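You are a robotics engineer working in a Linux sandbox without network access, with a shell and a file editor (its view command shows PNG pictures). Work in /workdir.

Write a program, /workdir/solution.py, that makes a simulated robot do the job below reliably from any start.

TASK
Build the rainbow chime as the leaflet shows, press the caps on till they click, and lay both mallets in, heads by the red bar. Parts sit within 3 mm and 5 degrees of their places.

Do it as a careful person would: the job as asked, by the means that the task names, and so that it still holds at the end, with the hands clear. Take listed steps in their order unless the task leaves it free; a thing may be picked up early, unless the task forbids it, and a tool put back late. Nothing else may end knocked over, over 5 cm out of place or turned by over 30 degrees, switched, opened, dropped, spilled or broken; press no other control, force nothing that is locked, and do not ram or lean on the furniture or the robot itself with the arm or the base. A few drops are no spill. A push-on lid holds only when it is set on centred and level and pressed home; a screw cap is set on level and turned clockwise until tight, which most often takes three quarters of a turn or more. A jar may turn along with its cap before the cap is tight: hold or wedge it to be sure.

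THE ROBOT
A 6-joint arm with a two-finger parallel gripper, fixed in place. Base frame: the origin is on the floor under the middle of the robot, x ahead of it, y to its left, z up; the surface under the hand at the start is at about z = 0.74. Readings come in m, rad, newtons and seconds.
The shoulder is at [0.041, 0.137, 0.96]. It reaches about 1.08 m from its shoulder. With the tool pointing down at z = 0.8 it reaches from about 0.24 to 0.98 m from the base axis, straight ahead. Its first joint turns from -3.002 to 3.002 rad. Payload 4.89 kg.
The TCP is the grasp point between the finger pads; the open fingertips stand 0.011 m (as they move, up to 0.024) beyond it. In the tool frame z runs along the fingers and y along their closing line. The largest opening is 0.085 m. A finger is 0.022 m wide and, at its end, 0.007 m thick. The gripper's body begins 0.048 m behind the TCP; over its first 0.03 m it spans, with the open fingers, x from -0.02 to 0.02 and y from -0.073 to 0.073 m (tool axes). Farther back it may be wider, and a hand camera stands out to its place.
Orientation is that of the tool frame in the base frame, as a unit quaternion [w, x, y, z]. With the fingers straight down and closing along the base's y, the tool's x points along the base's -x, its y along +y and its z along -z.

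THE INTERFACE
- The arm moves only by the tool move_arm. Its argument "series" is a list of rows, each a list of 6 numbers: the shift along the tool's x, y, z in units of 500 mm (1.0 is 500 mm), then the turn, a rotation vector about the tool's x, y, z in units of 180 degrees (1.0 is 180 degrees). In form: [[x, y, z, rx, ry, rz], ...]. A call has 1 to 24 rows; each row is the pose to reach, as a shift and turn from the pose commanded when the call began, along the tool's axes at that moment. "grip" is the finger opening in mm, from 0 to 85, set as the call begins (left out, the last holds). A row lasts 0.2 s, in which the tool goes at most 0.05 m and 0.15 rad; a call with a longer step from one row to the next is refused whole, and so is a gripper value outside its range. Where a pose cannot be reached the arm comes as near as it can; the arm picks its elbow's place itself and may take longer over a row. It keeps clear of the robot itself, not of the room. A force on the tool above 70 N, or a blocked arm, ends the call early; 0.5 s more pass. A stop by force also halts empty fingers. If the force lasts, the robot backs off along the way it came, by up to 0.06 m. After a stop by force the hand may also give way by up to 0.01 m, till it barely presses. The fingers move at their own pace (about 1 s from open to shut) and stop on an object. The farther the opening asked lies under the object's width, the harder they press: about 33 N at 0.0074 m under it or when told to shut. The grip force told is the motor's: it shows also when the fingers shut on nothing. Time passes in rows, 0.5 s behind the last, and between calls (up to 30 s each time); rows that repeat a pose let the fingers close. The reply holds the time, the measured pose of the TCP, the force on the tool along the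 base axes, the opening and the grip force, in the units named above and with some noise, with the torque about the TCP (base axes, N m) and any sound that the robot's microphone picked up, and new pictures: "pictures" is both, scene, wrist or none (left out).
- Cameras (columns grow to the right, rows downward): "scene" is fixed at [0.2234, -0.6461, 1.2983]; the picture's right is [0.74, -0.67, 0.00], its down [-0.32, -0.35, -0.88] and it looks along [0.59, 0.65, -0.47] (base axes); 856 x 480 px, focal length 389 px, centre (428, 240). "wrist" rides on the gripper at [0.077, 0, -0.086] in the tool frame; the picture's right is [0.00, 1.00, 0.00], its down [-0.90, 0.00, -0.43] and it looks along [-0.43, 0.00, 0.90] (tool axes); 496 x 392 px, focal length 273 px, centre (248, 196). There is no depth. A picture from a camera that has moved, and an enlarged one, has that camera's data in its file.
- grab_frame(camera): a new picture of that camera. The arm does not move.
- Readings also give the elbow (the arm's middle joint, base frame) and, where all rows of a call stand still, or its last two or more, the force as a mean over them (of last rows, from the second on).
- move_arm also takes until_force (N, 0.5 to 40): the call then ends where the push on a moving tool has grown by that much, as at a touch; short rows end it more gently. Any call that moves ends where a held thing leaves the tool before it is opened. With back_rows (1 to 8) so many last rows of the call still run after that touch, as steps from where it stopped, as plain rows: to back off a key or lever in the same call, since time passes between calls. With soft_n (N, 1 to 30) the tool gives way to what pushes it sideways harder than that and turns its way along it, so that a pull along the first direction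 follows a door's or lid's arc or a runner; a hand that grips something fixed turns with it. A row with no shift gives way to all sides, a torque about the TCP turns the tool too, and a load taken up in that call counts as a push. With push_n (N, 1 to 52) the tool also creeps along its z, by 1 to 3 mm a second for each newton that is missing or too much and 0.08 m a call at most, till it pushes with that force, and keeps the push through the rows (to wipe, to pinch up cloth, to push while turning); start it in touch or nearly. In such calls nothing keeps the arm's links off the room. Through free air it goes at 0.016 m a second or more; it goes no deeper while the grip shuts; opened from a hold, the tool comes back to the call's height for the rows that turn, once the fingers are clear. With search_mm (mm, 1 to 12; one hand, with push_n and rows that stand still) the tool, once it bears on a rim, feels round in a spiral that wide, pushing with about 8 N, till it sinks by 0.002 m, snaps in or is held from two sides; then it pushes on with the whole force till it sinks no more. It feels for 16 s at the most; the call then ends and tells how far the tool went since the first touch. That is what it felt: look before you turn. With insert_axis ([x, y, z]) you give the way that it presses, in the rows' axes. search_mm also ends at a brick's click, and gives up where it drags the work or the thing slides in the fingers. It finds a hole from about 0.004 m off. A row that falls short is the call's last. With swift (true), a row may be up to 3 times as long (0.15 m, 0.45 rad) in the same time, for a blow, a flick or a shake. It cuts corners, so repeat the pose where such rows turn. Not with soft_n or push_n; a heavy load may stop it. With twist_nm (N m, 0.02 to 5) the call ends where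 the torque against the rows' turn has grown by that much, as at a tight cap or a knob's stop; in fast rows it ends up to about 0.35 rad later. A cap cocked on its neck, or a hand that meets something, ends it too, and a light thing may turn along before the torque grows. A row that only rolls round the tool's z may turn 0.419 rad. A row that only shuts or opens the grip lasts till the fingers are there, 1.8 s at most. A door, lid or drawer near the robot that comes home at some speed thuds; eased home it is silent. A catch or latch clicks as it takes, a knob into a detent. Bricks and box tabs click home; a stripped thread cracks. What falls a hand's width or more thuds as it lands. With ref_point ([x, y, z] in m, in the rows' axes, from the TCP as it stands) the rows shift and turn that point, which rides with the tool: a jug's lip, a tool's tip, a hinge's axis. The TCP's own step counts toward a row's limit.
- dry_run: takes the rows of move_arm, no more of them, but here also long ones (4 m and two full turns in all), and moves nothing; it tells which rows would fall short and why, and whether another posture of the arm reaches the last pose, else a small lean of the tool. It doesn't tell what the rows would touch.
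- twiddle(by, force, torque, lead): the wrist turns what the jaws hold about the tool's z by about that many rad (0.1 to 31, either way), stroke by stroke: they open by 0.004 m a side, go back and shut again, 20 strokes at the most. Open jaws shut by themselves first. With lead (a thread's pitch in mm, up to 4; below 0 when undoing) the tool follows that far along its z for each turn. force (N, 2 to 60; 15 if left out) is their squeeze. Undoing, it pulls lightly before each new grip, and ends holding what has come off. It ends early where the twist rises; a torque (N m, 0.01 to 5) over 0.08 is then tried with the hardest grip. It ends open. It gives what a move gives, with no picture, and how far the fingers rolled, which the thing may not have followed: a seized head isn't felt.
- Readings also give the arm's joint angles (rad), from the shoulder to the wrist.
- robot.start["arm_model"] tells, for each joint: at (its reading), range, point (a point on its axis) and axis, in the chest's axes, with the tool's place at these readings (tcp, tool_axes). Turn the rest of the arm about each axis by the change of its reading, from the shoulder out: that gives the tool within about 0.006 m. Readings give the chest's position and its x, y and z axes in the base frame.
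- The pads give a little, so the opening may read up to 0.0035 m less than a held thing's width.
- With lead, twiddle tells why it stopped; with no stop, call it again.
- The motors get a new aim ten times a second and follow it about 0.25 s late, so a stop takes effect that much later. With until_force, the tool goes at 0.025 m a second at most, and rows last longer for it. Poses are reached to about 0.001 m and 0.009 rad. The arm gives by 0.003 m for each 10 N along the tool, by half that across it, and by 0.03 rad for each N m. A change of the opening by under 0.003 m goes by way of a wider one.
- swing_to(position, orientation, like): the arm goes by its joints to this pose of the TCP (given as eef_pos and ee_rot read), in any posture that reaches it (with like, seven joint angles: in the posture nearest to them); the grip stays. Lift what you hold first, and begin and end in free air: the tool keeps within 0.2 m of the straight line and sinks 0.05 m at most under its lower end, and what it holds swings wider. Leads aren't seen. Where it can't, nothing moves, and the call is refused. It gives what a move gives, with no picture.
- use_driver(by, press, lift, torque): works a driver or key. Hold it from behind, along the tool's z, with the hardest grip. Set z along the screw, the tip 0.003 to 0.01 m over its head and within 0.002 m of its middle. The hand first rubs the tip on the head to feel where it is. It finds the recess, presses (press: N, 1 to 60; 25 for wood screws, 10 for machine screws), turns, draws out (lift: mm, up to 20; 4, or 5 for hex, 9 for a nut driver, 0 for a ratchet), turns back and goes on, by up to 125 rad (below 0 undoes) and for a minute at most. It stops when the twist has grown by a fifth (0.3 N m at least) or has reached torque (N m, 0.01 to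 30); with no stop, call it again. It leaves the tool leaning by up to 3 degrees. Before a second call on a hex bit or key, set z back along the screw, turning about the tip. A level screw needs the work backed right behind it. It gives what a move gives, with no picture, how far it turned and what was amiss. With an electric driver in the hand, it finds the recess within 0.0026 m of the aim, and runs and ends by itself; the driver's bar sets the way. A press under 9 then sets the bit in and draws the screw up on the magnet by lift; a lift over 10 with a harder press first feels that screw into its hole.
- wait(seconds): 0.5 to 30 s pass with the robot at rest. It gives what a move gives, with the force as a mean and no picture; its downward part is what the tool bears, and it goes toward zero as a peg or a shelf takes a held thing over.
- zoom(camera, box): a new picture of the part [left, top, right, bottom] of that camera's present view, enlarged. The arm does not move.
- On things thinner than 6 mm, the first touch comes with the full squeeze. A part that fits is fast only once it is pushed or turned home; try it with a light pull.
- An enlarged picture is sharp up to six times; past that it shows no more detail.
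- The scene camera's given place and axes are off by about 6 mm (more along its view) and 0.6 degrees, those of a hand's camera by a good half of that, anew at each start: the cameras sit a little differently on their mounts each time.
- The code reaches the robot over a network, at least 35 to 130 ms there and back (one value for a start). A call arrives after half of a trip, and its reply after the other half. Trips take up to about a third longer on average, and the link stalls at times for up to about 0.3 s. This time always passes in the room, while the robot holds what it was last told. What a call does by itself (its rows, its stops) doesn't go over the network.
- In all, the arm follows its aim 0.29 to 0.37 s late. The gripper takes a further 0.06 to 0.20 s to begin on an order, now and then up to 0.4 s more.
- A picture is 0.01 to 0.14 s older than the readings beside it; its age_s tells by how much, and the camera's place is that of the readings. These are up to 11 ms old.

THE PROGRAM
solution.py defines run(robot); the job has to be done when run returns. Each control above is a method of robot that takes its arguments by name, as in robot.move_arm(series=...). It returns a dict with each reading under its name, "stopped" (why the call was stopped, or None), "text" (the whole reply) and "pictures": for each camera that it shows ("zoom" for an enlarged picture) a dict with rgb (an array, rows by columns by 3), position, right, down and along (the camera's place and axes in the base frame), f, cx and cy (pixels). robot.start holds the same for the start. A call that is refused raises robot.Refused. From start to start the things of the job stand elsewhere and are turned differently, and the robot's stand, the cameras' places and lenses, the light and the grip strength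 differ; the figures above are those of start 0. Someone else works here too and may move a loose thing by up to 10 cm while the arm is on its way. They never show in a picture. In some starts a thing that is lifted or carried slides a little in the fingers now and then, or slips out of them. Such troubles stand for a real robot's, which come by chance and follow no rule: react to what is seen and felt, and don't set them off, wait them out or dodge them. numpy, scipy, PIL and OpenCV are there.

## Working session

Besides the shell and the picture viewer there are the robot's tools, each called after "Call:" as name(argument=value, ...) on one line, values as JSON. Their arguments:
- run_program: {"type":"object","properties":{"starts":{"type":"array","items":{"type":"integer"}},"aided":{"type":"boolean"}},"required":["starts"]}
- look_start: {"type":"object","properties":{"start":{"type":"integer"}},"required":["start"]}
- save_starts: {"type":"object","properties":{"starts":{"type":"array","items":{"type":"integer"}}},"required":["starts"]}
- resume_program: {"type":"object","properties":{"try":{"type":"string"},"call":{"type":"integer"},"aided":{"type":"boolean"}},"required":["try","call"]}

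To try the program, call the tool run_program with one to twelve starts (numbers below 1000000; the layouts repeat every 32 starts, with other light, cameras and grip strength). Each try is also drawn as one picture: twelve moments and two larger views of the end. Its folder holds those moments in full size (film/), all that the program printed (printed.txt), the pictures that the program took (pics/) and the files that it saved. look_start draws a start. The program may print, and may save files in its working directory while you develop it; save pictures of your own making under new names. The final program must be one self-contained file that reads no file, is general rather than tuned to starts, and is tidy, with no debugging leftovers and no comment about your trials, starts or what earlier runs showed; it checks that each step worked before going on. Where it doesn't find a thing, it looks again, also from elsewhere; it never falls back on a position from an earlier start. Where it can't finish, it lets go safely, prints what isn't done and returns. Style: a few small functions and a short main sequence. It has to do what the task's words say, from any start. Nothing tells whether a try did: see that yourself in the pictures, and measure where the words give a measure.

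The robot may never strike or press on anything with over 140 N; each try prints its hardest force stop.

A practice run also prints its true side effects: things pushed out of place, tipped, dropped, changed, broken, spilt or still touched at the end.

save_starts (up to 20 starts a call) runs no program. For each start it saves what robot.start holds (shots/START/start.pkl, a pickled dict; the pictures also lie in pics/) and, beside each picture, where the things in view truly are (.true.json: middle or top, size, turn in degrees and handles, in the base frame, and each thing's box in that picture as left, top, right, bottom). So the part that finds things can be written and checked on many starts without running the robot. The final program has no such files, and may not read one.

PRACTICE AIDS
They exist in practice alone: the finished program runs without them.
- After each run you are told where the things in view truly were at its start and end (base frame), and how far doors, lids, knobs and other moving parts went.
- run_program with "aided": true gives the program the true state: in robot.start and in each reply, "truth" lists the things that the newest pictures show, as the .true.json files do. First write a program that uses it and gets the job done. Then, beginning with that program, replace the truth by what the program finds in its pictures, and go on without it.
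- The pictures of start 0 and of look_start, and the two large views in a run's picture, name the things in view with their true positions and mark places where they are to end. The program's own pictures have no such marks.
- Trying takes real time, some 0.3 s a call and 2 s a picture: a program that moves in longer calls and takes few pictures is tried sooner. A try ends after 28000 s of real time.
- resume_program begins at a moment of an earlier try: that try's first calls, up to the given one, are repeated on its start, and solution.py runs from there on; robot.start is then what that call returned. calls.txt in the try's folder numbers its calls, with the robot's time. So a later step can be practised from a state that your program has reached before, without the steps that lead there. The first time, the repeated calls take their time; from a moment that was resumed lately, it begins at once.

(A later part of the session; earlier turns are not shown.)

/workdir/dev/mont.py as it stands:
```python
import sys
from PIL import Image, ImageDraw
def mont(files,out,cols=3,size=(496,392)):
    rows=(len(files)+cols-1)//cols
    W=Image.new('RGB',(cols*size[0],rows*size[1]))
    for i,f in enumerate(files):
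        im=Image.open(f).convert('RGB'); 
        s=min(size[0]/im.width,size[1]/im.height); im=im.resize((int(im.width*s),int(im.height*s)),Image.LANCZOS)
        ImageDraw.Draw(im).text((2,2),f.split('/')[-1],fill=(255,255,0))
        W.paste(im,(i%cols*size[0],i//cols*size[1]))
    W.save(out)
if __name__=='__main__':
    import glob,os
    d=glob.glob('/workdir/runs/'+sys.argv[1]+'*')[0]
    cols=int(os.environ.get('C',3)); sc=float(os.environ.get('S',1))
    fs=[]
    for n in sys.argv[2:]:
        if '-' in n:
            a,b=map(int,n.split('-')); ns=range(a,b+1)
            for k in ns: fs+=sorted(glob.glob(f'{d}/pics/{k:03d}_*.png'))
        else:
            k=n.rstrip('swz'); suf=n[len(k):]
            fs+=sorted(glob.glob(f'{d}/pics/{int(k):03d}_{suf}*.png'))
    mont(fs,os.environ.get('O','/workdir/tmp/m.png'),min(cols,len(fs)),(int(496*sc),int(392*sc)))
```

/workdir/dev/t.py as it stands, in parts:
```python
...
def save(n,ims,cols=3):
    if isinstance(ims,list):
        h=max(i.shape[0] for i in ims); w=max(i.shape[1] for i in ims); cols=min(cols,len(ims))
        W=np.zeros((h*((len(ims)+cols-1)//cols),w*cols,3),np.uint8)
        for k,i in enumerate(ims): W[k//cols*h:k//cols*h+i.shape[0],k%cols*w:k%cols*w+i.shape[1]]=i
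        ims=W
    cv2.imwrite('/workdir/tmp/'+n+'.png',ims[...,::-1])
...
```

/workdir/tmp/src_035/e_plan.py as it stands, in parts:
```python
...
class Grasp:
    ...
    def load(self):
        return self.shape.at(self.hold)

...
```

View /workdir/tmp/t22.png

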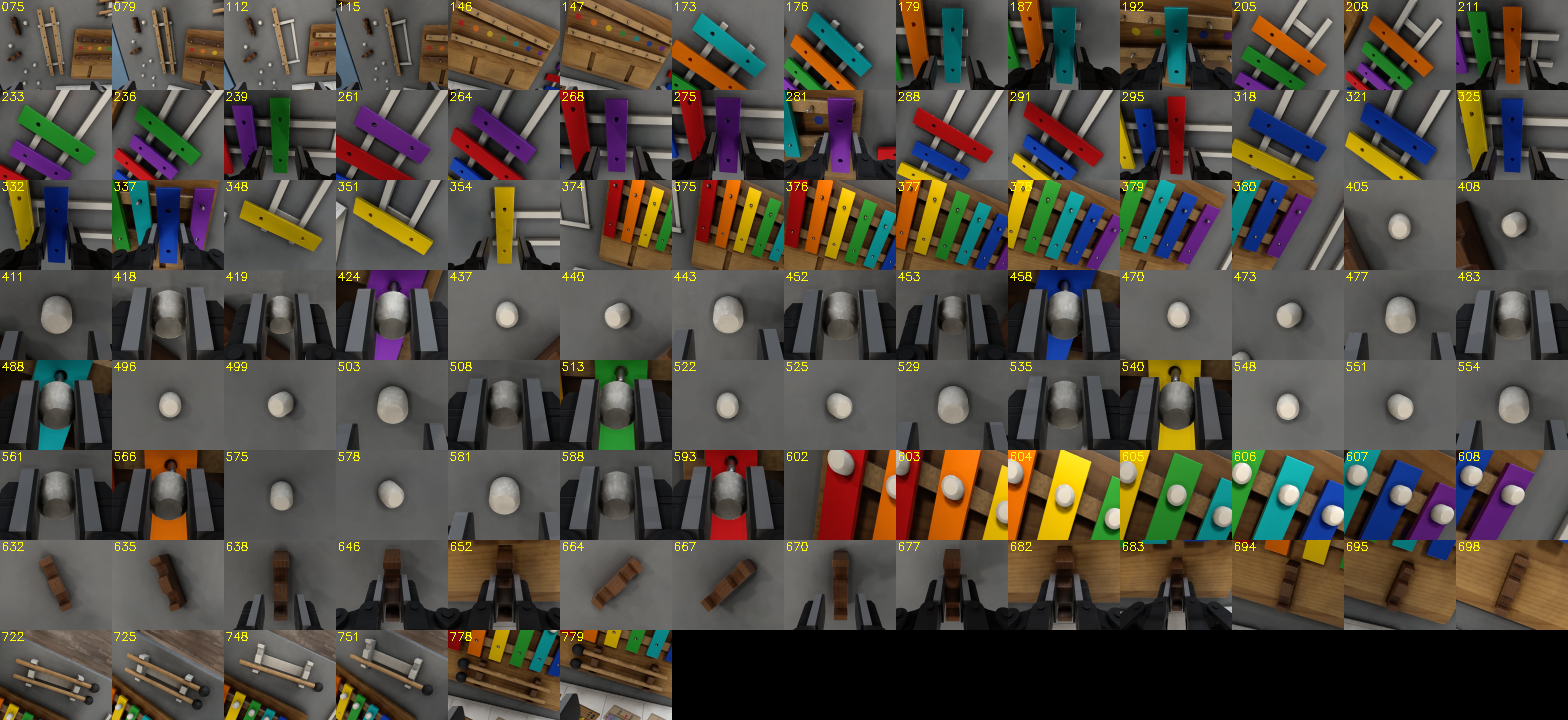

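View /workdir/tmp/t23.png

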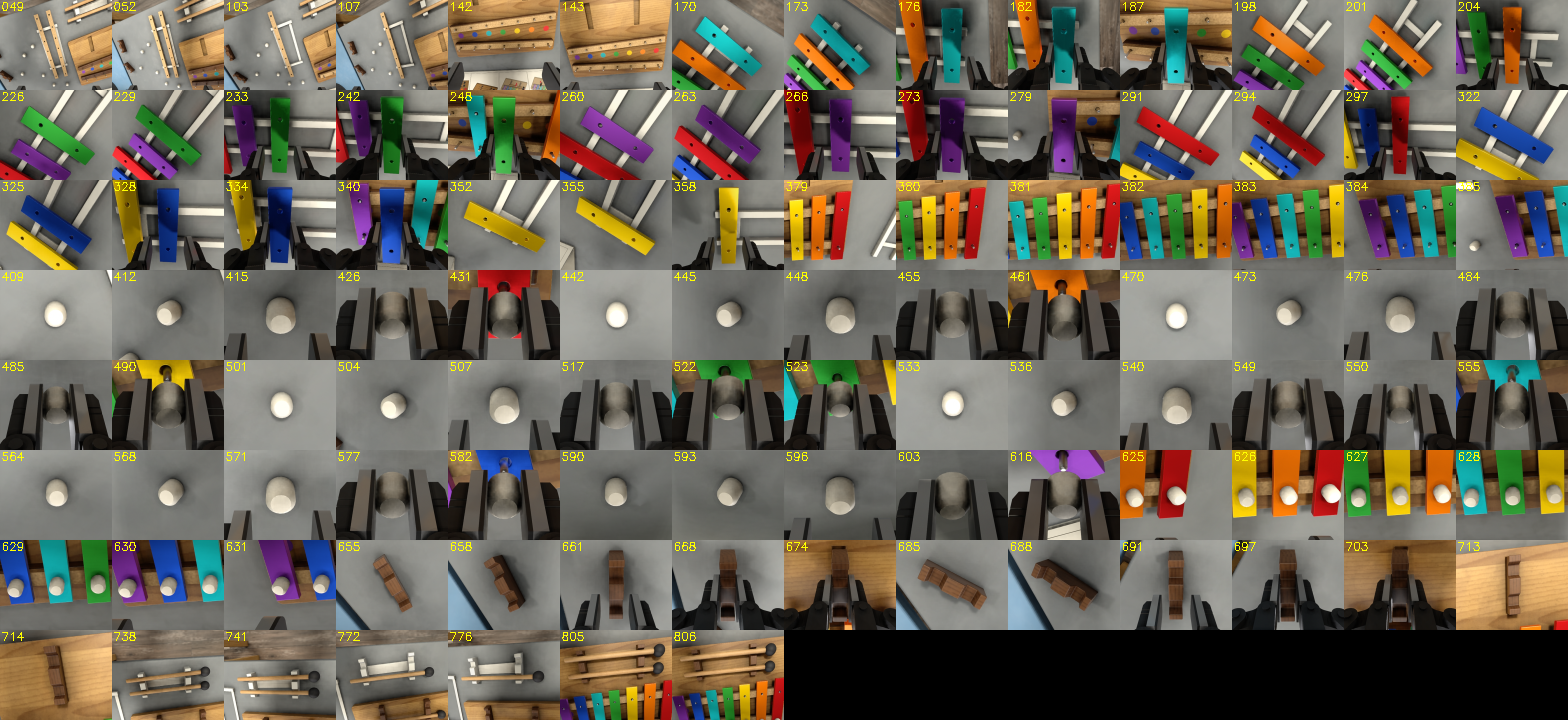

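View /workdir/tmp/t26.png

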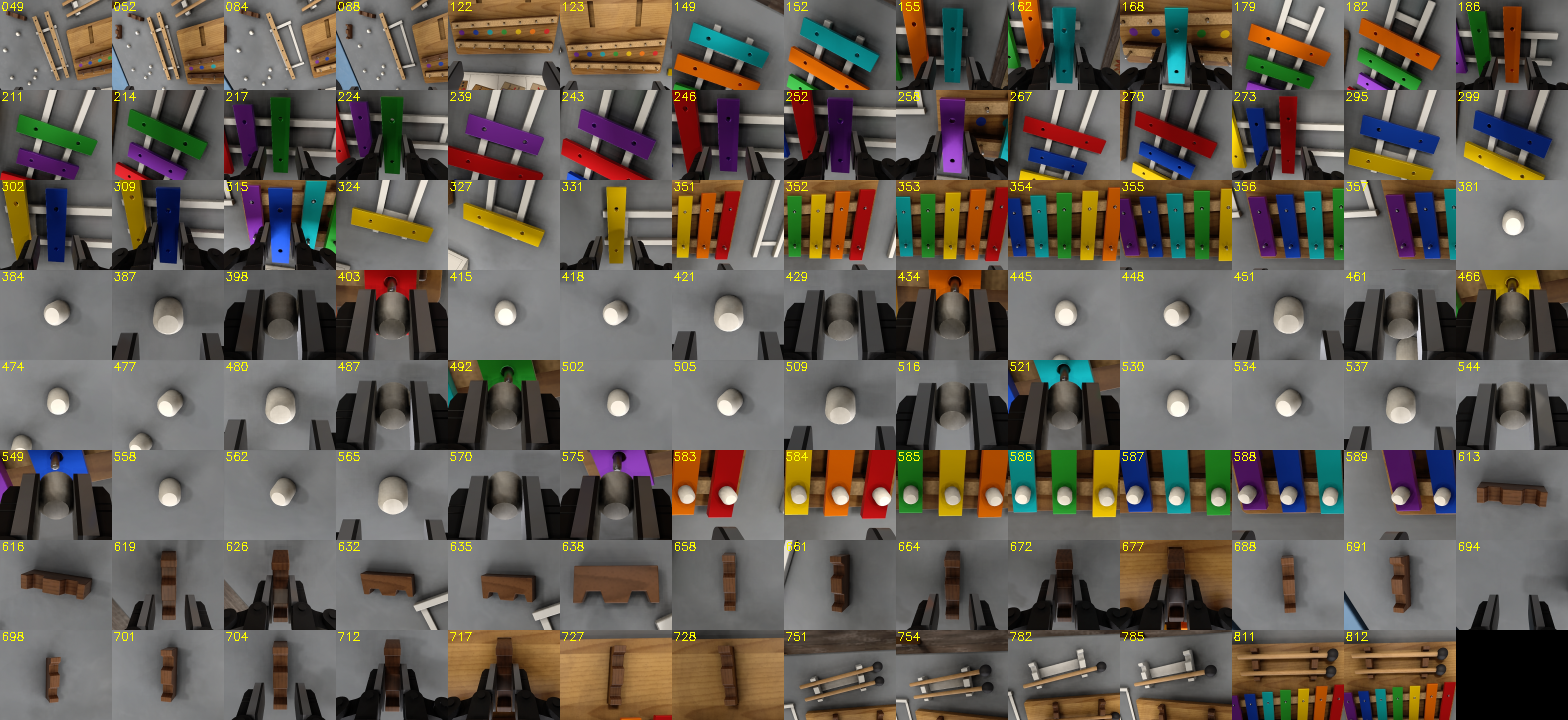

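View /workdir/tmp/t27.png

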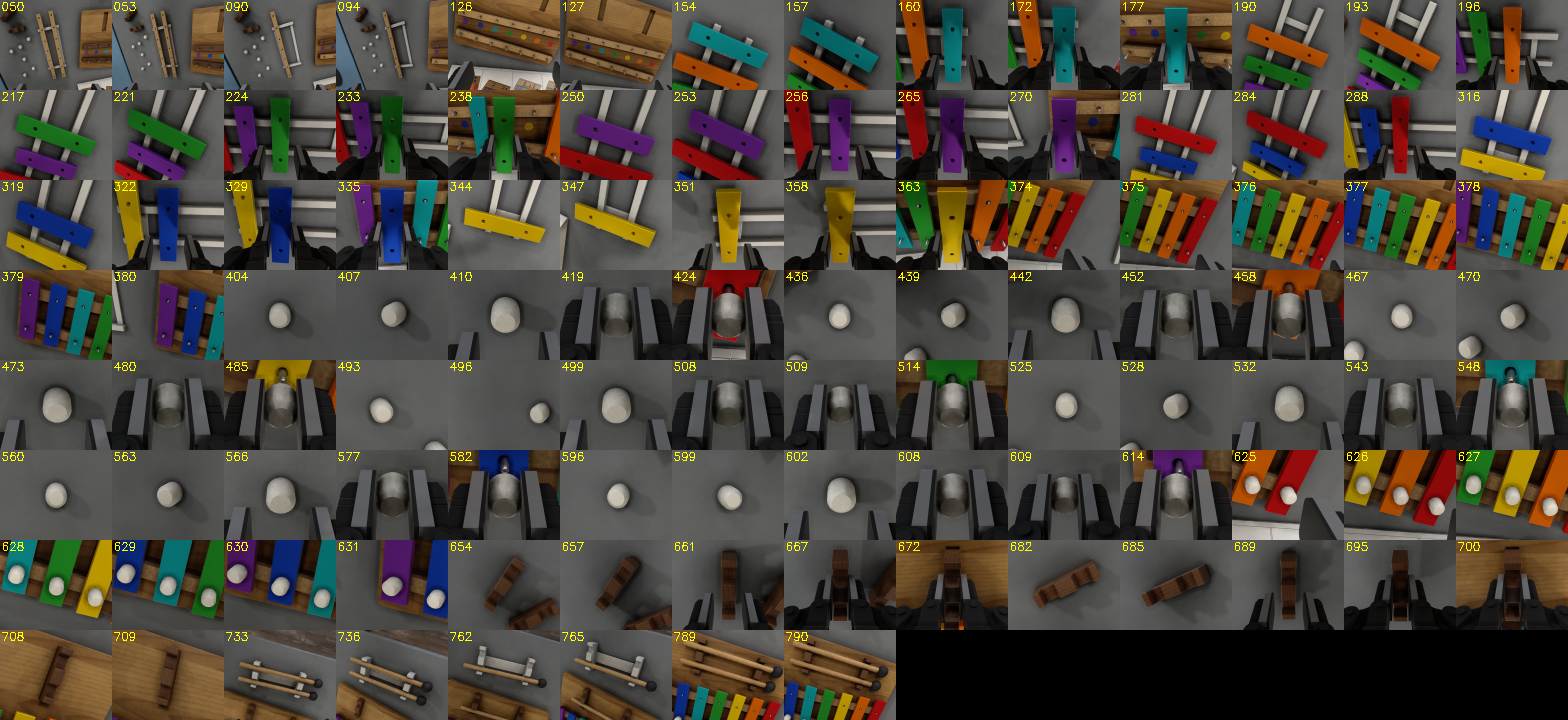

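View /workdir/tmp/t28.png

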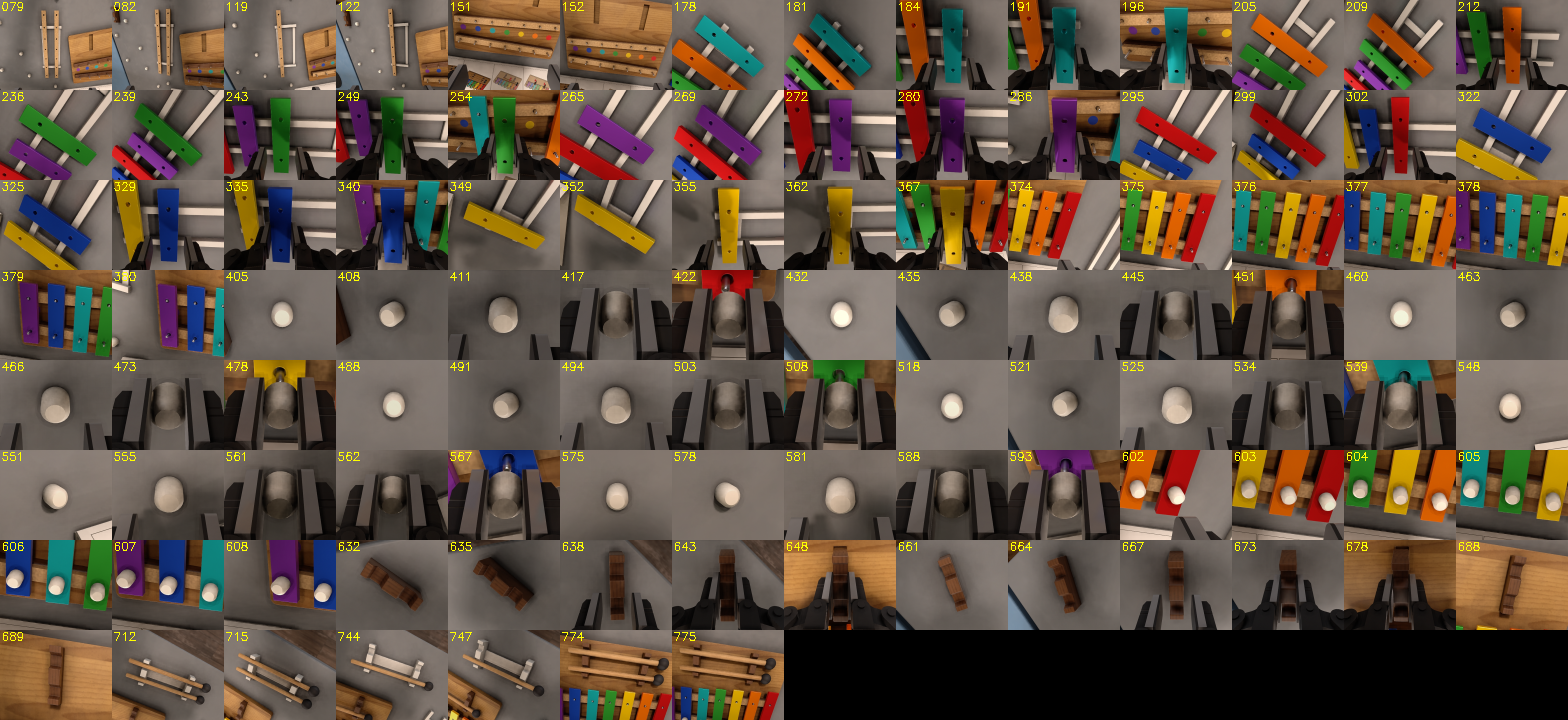

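View /workdir/tmp/t29.png

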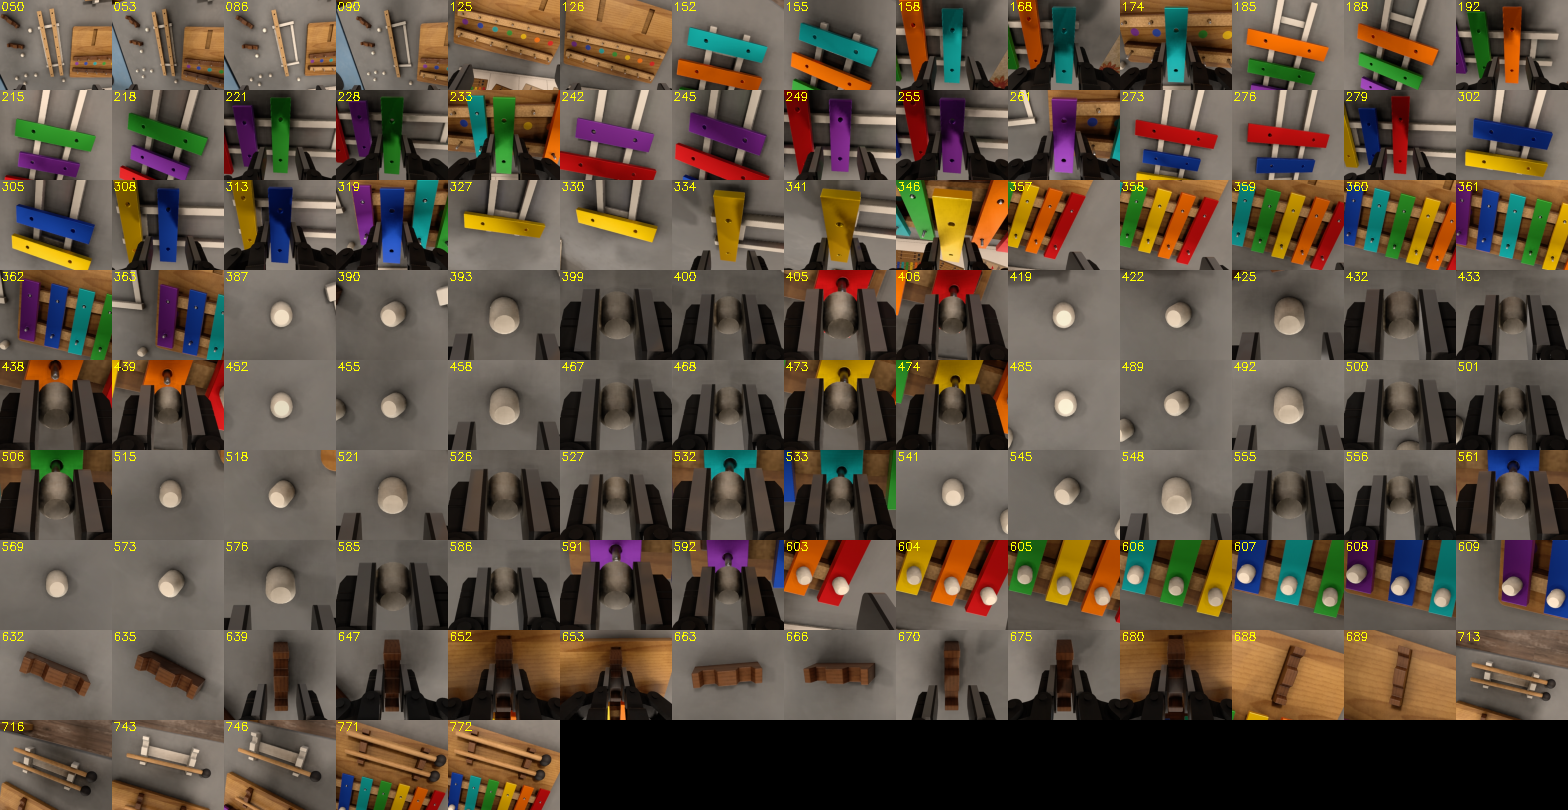

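View /workdir/tmp/t30.png

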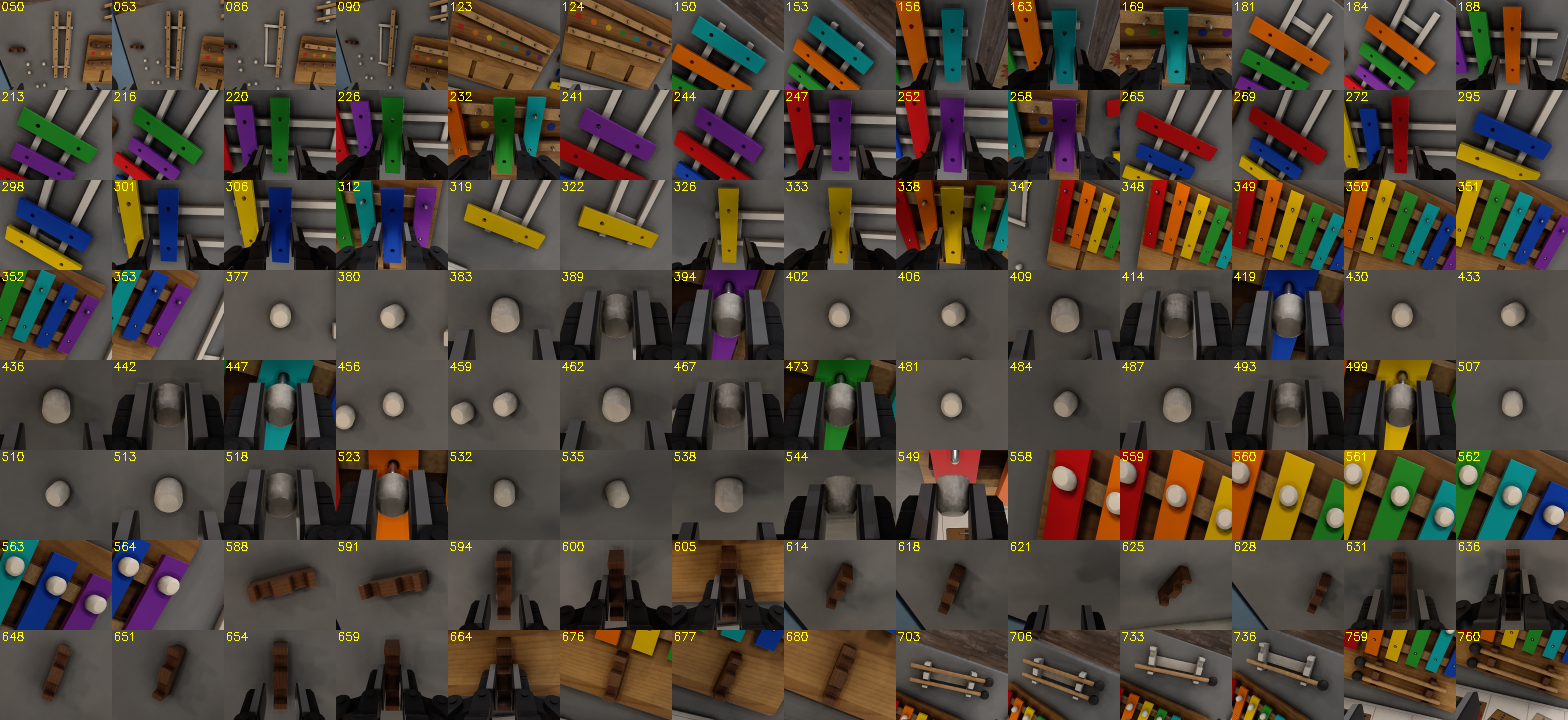

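View /workdir/tmp/t31.png

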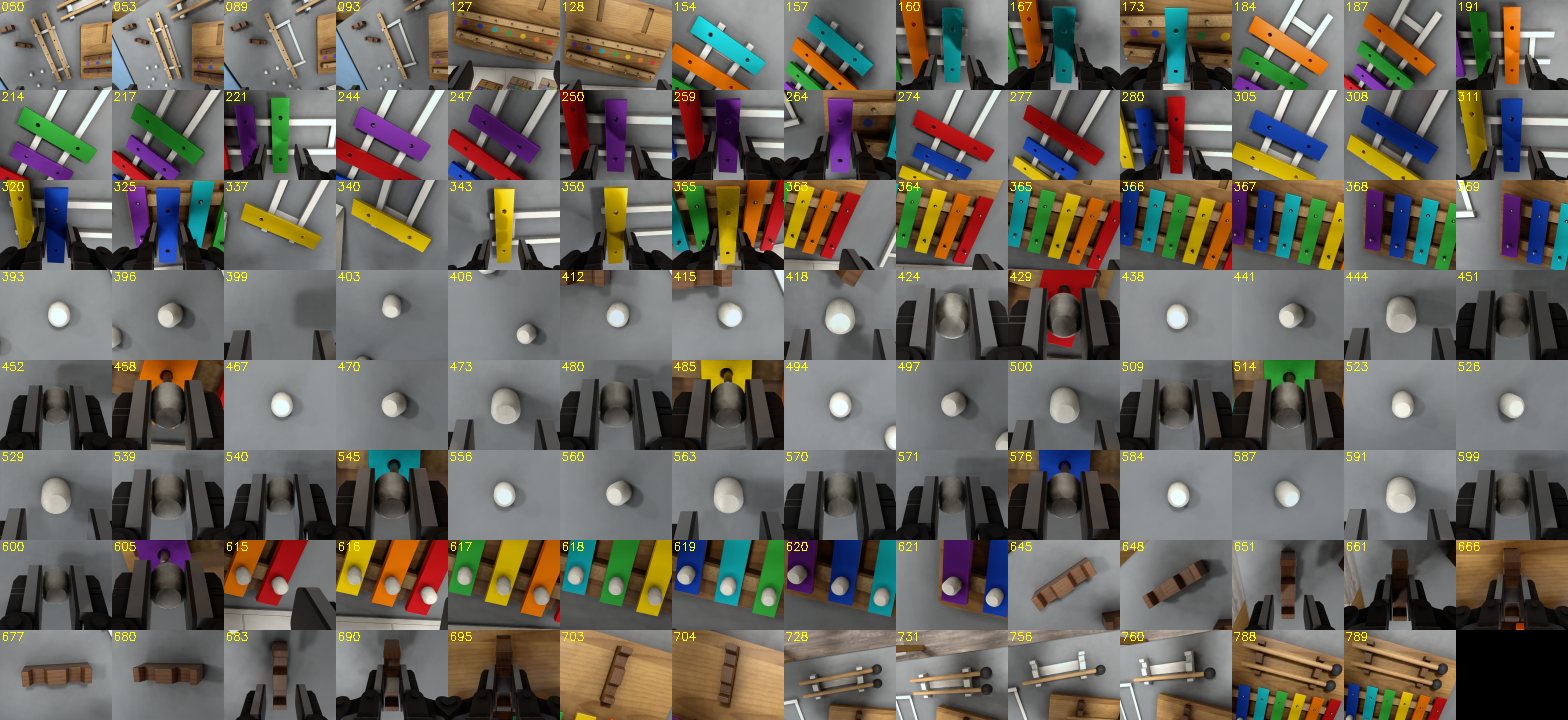

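```bash
cd /workdir; python - <<'E'
import glob,json,os
for run,lo,hi in (('036_start24',304,326),('036_start24',387,412),('036_start26',619,661),('037_start30',631,652)):
    print(run)
    for f in sorted(glob.glob(f'runs/{run}/pics/*.json')):
        n=int(os.path.basename(f)[:3])
        if lo<=n<=hi:
            j=json.load(open(f)); print('  ',os.path.basename(f)[:-5],j['position'])
E
cd dev; C=6 S=.5 O=../tmp/a.png python mont.py 037_start30 631-651;  C=6 S=.5 O=../tmp/b.png python mont.py 036_start26 619-661; C=6 S=.5 O=../tmp/c.png python mont.py 036_start24 304-322 387-426; python - <<'E'
from PIL import Image
ims=[Image.open(f'/workdir/tmp/{n}.png') for n in 'abc']
W=Image.new('RGB',(max(i.width for i in ims),sum(i.height+8 for i in ims)),'white');y=0
for i in ims: W.paste(i,(0,y)); y+=i.height+8
W.save('/workdir/tmp/m.png')
E
```

```text
036_start24
   304_zoom [0.9002, 0.4055, 0.8736]
   321_wrist [0.675, 0.2997, 0.9642]
   322_zoom [0.6749, 0.2997, 0.9641]
   324_wrist [0.6377, 0.3715, 0.9544]
   325_zoom [0.6378, 0.3714, 0.9545]
036_start24
   387_zoom [0.9608, 0.271, 0.8576]
   408_wrist [0.7713, 0.3342, 0.9631]
   409_zoom [0.7713, 0.3342, 0.9631]
   411_wrist [0.7409, 0.3925, 0.9511]
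   412_zoom [0.7409, 0.3925, 0.9511]
036_start26
   619_zoom [0.6568, -0.2367, 0.8954]
   626_zoom [0.6553, -0.2363, 0.8792]
   631_wrist [0.6057, -0.1595, 0.9646]
   632_zoom [0.6057, -0.1595, 0.9645]
   634_wrist [0.6198, -0.1477, 1.0013]
   635_zoom [0.6198, -0.1476, 1.0013]
   638_zoom [0.6573, -0.2784, 0.9082]
   657_wrist [0.6295, 0.3632, 0.9644]
   658_zoom [0.6294, 0.3632, 0.9644]
   660_wrist [0.5996, 0.4242, 0.9533]
   661_zoom [0.5996, 0.4242, 0.9533]
037_start30
   631_zoom [1.0548, -0.214, 0.9175]
   636_zoom [1.0787, -0.2211, 0.9116]
   647_wrist [0.5895, -0.2046, 0.9645]
   648_zoom [0.5895, -0.2046, 0.9645]
   650_wrist [0.6101, -0.1259, 0.9515]
   651_zoom [0.6101, -0.1261, 0.9515]
```

View /workdir/tmp/m.png

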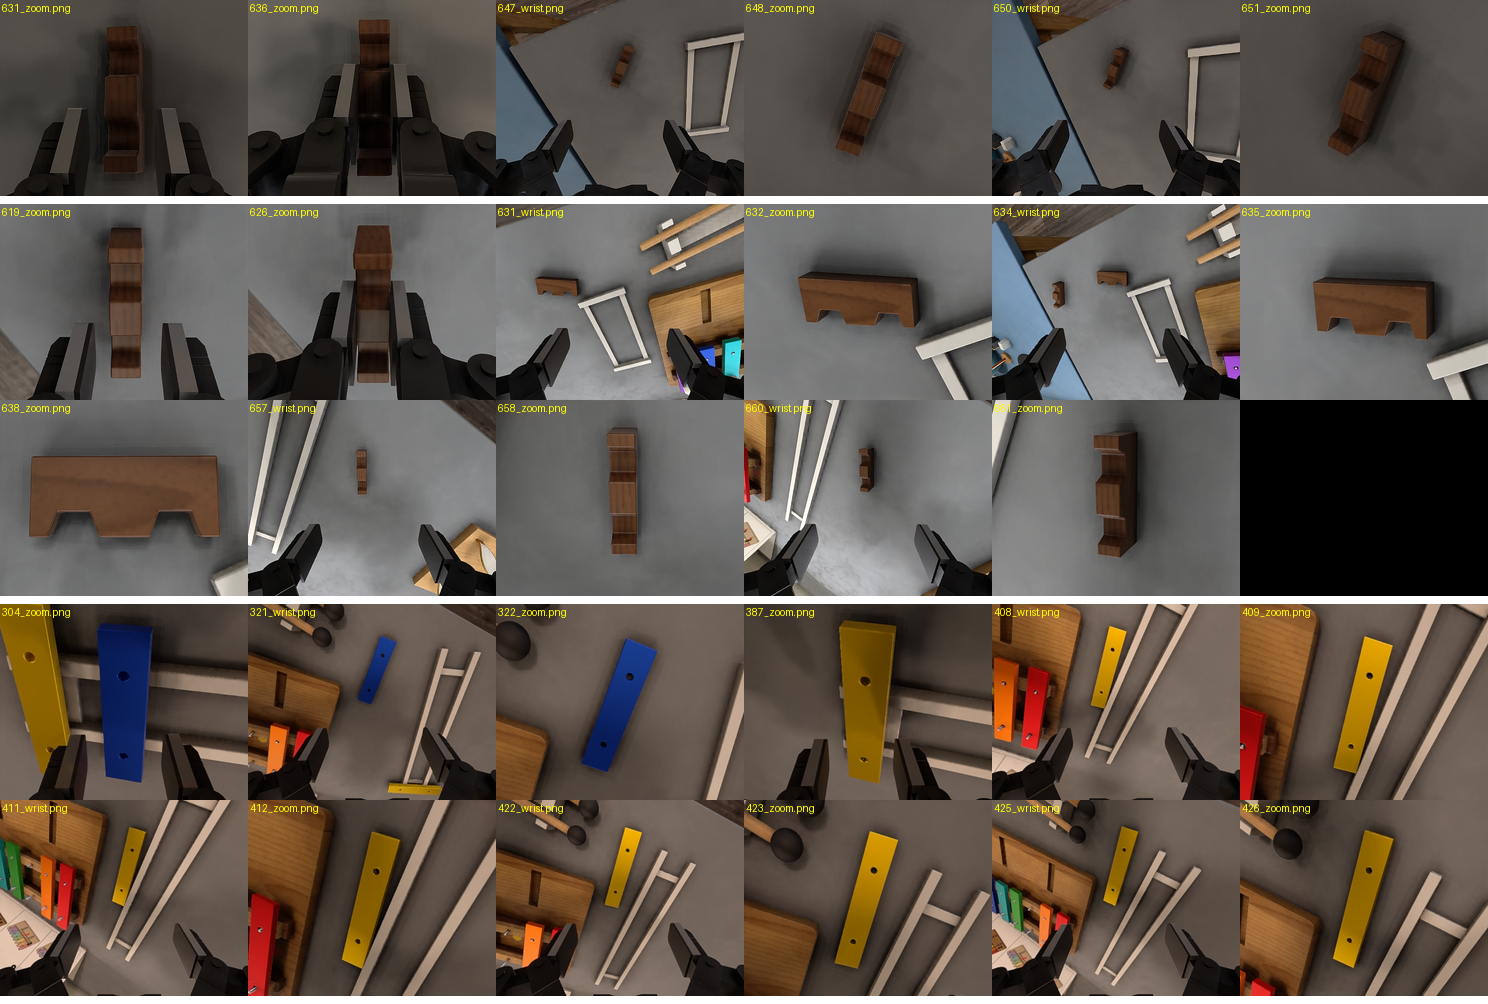

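```bash
cd /workdir; python - <<'E'
import glob,json,os,cv2,numpy as np
run='runs/036_start24/pics/'
def top(n):
    j=json.load(open(run+n+'.json')); im=cv2.imread(run+n+'.png')
    xs,ys=np.meshgrid(np.arange(.55,1.05,.001),np.arange(.22,.62,.001))
    P=np.stack([xs,ys,np.full_like(xs,.75)],-1)-j['position']
    d=P@np.array(j['along'])
    u=j['cx']+j['f']*(P@np.array(j['right']))/d; v=j['cy']+j['f']*(P@np.array(j['down']))/d
    o=cv2.remap(im,u.astype('f4'),v.astype('f4'),cv2.INTER_LINEAR)
    for k in range(0,500,50): cv2.line(o,(k,0),(k,399),(0,255,0),1); cv2.line(o,(0,k),(499,k),(0,255,0),1)
    cv2.putText(o,n,(3,15),0,.55,(0,255,255),2); return o
cv2.imwrite('tmp/m.png',np.hstack([top(n) for n in ('321_wrist','408_wrist','422_wrist')]))
E
cmp solution.py runs/037_start31/solution.py && cmp solution.py runs/036_start22/solution.py && echo same
```

```text
same
```

View /workdir/tmp/m.png

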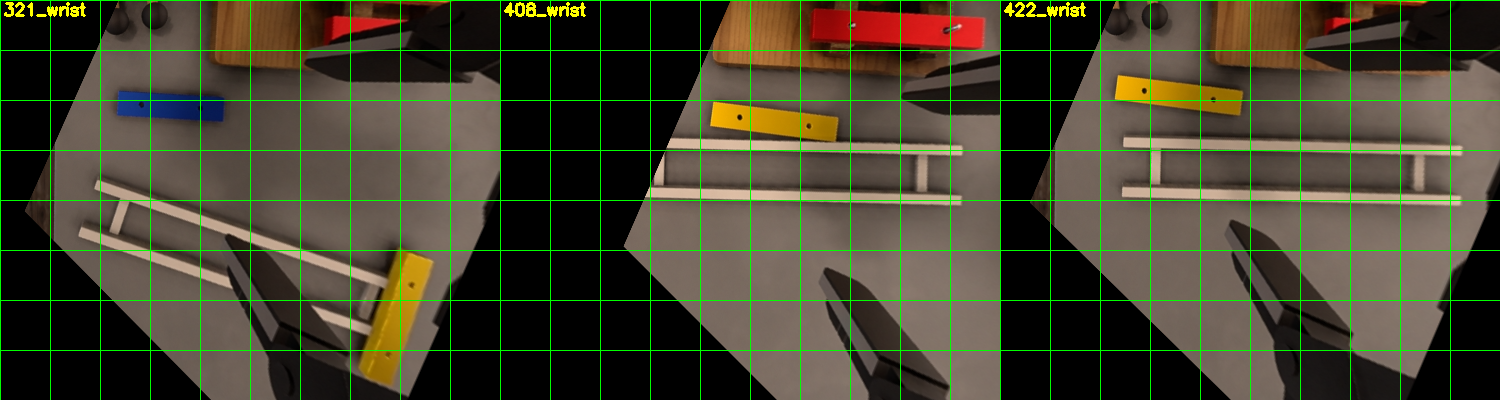

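```bash
cd /workdir; python - <<'E'
import glob,json,os,cv2,numpy as np
run='runs/036_start24/pics/'
def top(n):
    j=json.load(open(run+n+'.json')); im=cv2.imread(run+n+'.png')
    xs,ys=np.meshgrid(np.arange(.6,1.1,.00133),np.arange(.22,.62,.00133))
    P=np.stack([xs,ys,np.full_like(xs,.75)],-1)-j['position']
    d=P@np.array(j['along'])
    u=j['cx']+j['f']*(P@np.array(j['right']))/d; v=j['cy']+j['f']*(P@np.array(j['down']))/d
    o=cv2.remap(im,u.astype('f4'),v.astype('f4'),cv2.INTER_LINEAR)
    for k in np.arange(0,376,37.6): k=int(k); cv2.line(o,(k,0),(k,399),(0,160,0),1); cv2.line(o,(0,k),(499,k),(0,160,0),1)
    cv2.putText(o,n,(3,15),0,.55,(0,255,255),2); return o
ns=[os.path.basename(f)[:-5] for f in sorted(glob.glob(run+'*wrist.json')) if 321<=int(os.path.basename(f)[:3])<=408]
print(ns)
ims=[top(n) for n in ns]
while len(ims)%4: ims.append(ims[0]*0)
cv2.imwrite('tmp/m.png',np.vstack([np.hstack(ims[i:i+4]) for i in range(0,len(ims),4)]))
E
sed -n 325,385p runs/036_start24/calls.txt | tr '\n' ';'
```

```text
['321_wrist', '324_wrist', '340_wrist', '352_wrist', '355_wrist', '366_wrist', '369_wrist', '379_wrist', '382_wrist', '408_wrist']
325 484.8 s grab_frame;326 485.2 s zoom;327 486.8 s move_arm;328 486.9 s grab_frame;329 487.4 s zoom;330 491.8 s move_arm;331 494.2 s move_arm;332 496.5 s move_arm;333 502.1 s move_arm;334 503.6 s move_arm;335 504.8 s move_arm;336 506.2 s move_arm;337 506.3 s grab_frame;338 506.7 s zoom;339 508.2 s move_arm;340 508.4 s grab_frame;341 508.8 s zoom;342 513.5 s move_arm;343 515.8 s move_arm;344 515.9 s zoom;345 517.1 s move_arm;346 519.1 s move_arm;347 520.4 s move_arm;348 521.6 s move_arm;349 522.7 s move_arm;350 525.3 s move_arm;351 526.5 s move_arm;352 527.6 s move_arm;353 528.8 s move_arm;354 530.1 s move_arm;355 531.9 s move_arm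;356 533.5 s move_arm;357 536.7 s move_arm;358 540.4 s move_arm;359 542.6 s move_arm;360 544.0 s move_arm;361 545.5 s move_arm;362 546.7 s move_arm;363 548.0 s move_arm;364 548.1 s grab_frame;365 548.5 s zoom;366 550.1 s move_arm;367 550.2 s grab_frame;368 550.6 s zoom;369 555.8 s move_arm;370 558.5 s move_arm;371 561.4 s move_arm;372 567.0 s move_arm;373 569.7 s move_arm;374 571.3 s move_arm;375 572.5 s move_arm;376 573.8 s move_arm;377 573.9 s grab_frame;378 574.3 s zoom;379 575.9 s move_arm;380 576.0 s grab_frame;381 576.5 s zoom;382 578.4 s move_arm;383 580.5 s move_arm;384 580.6 s zoom;385 581.9 s move_arm;
```

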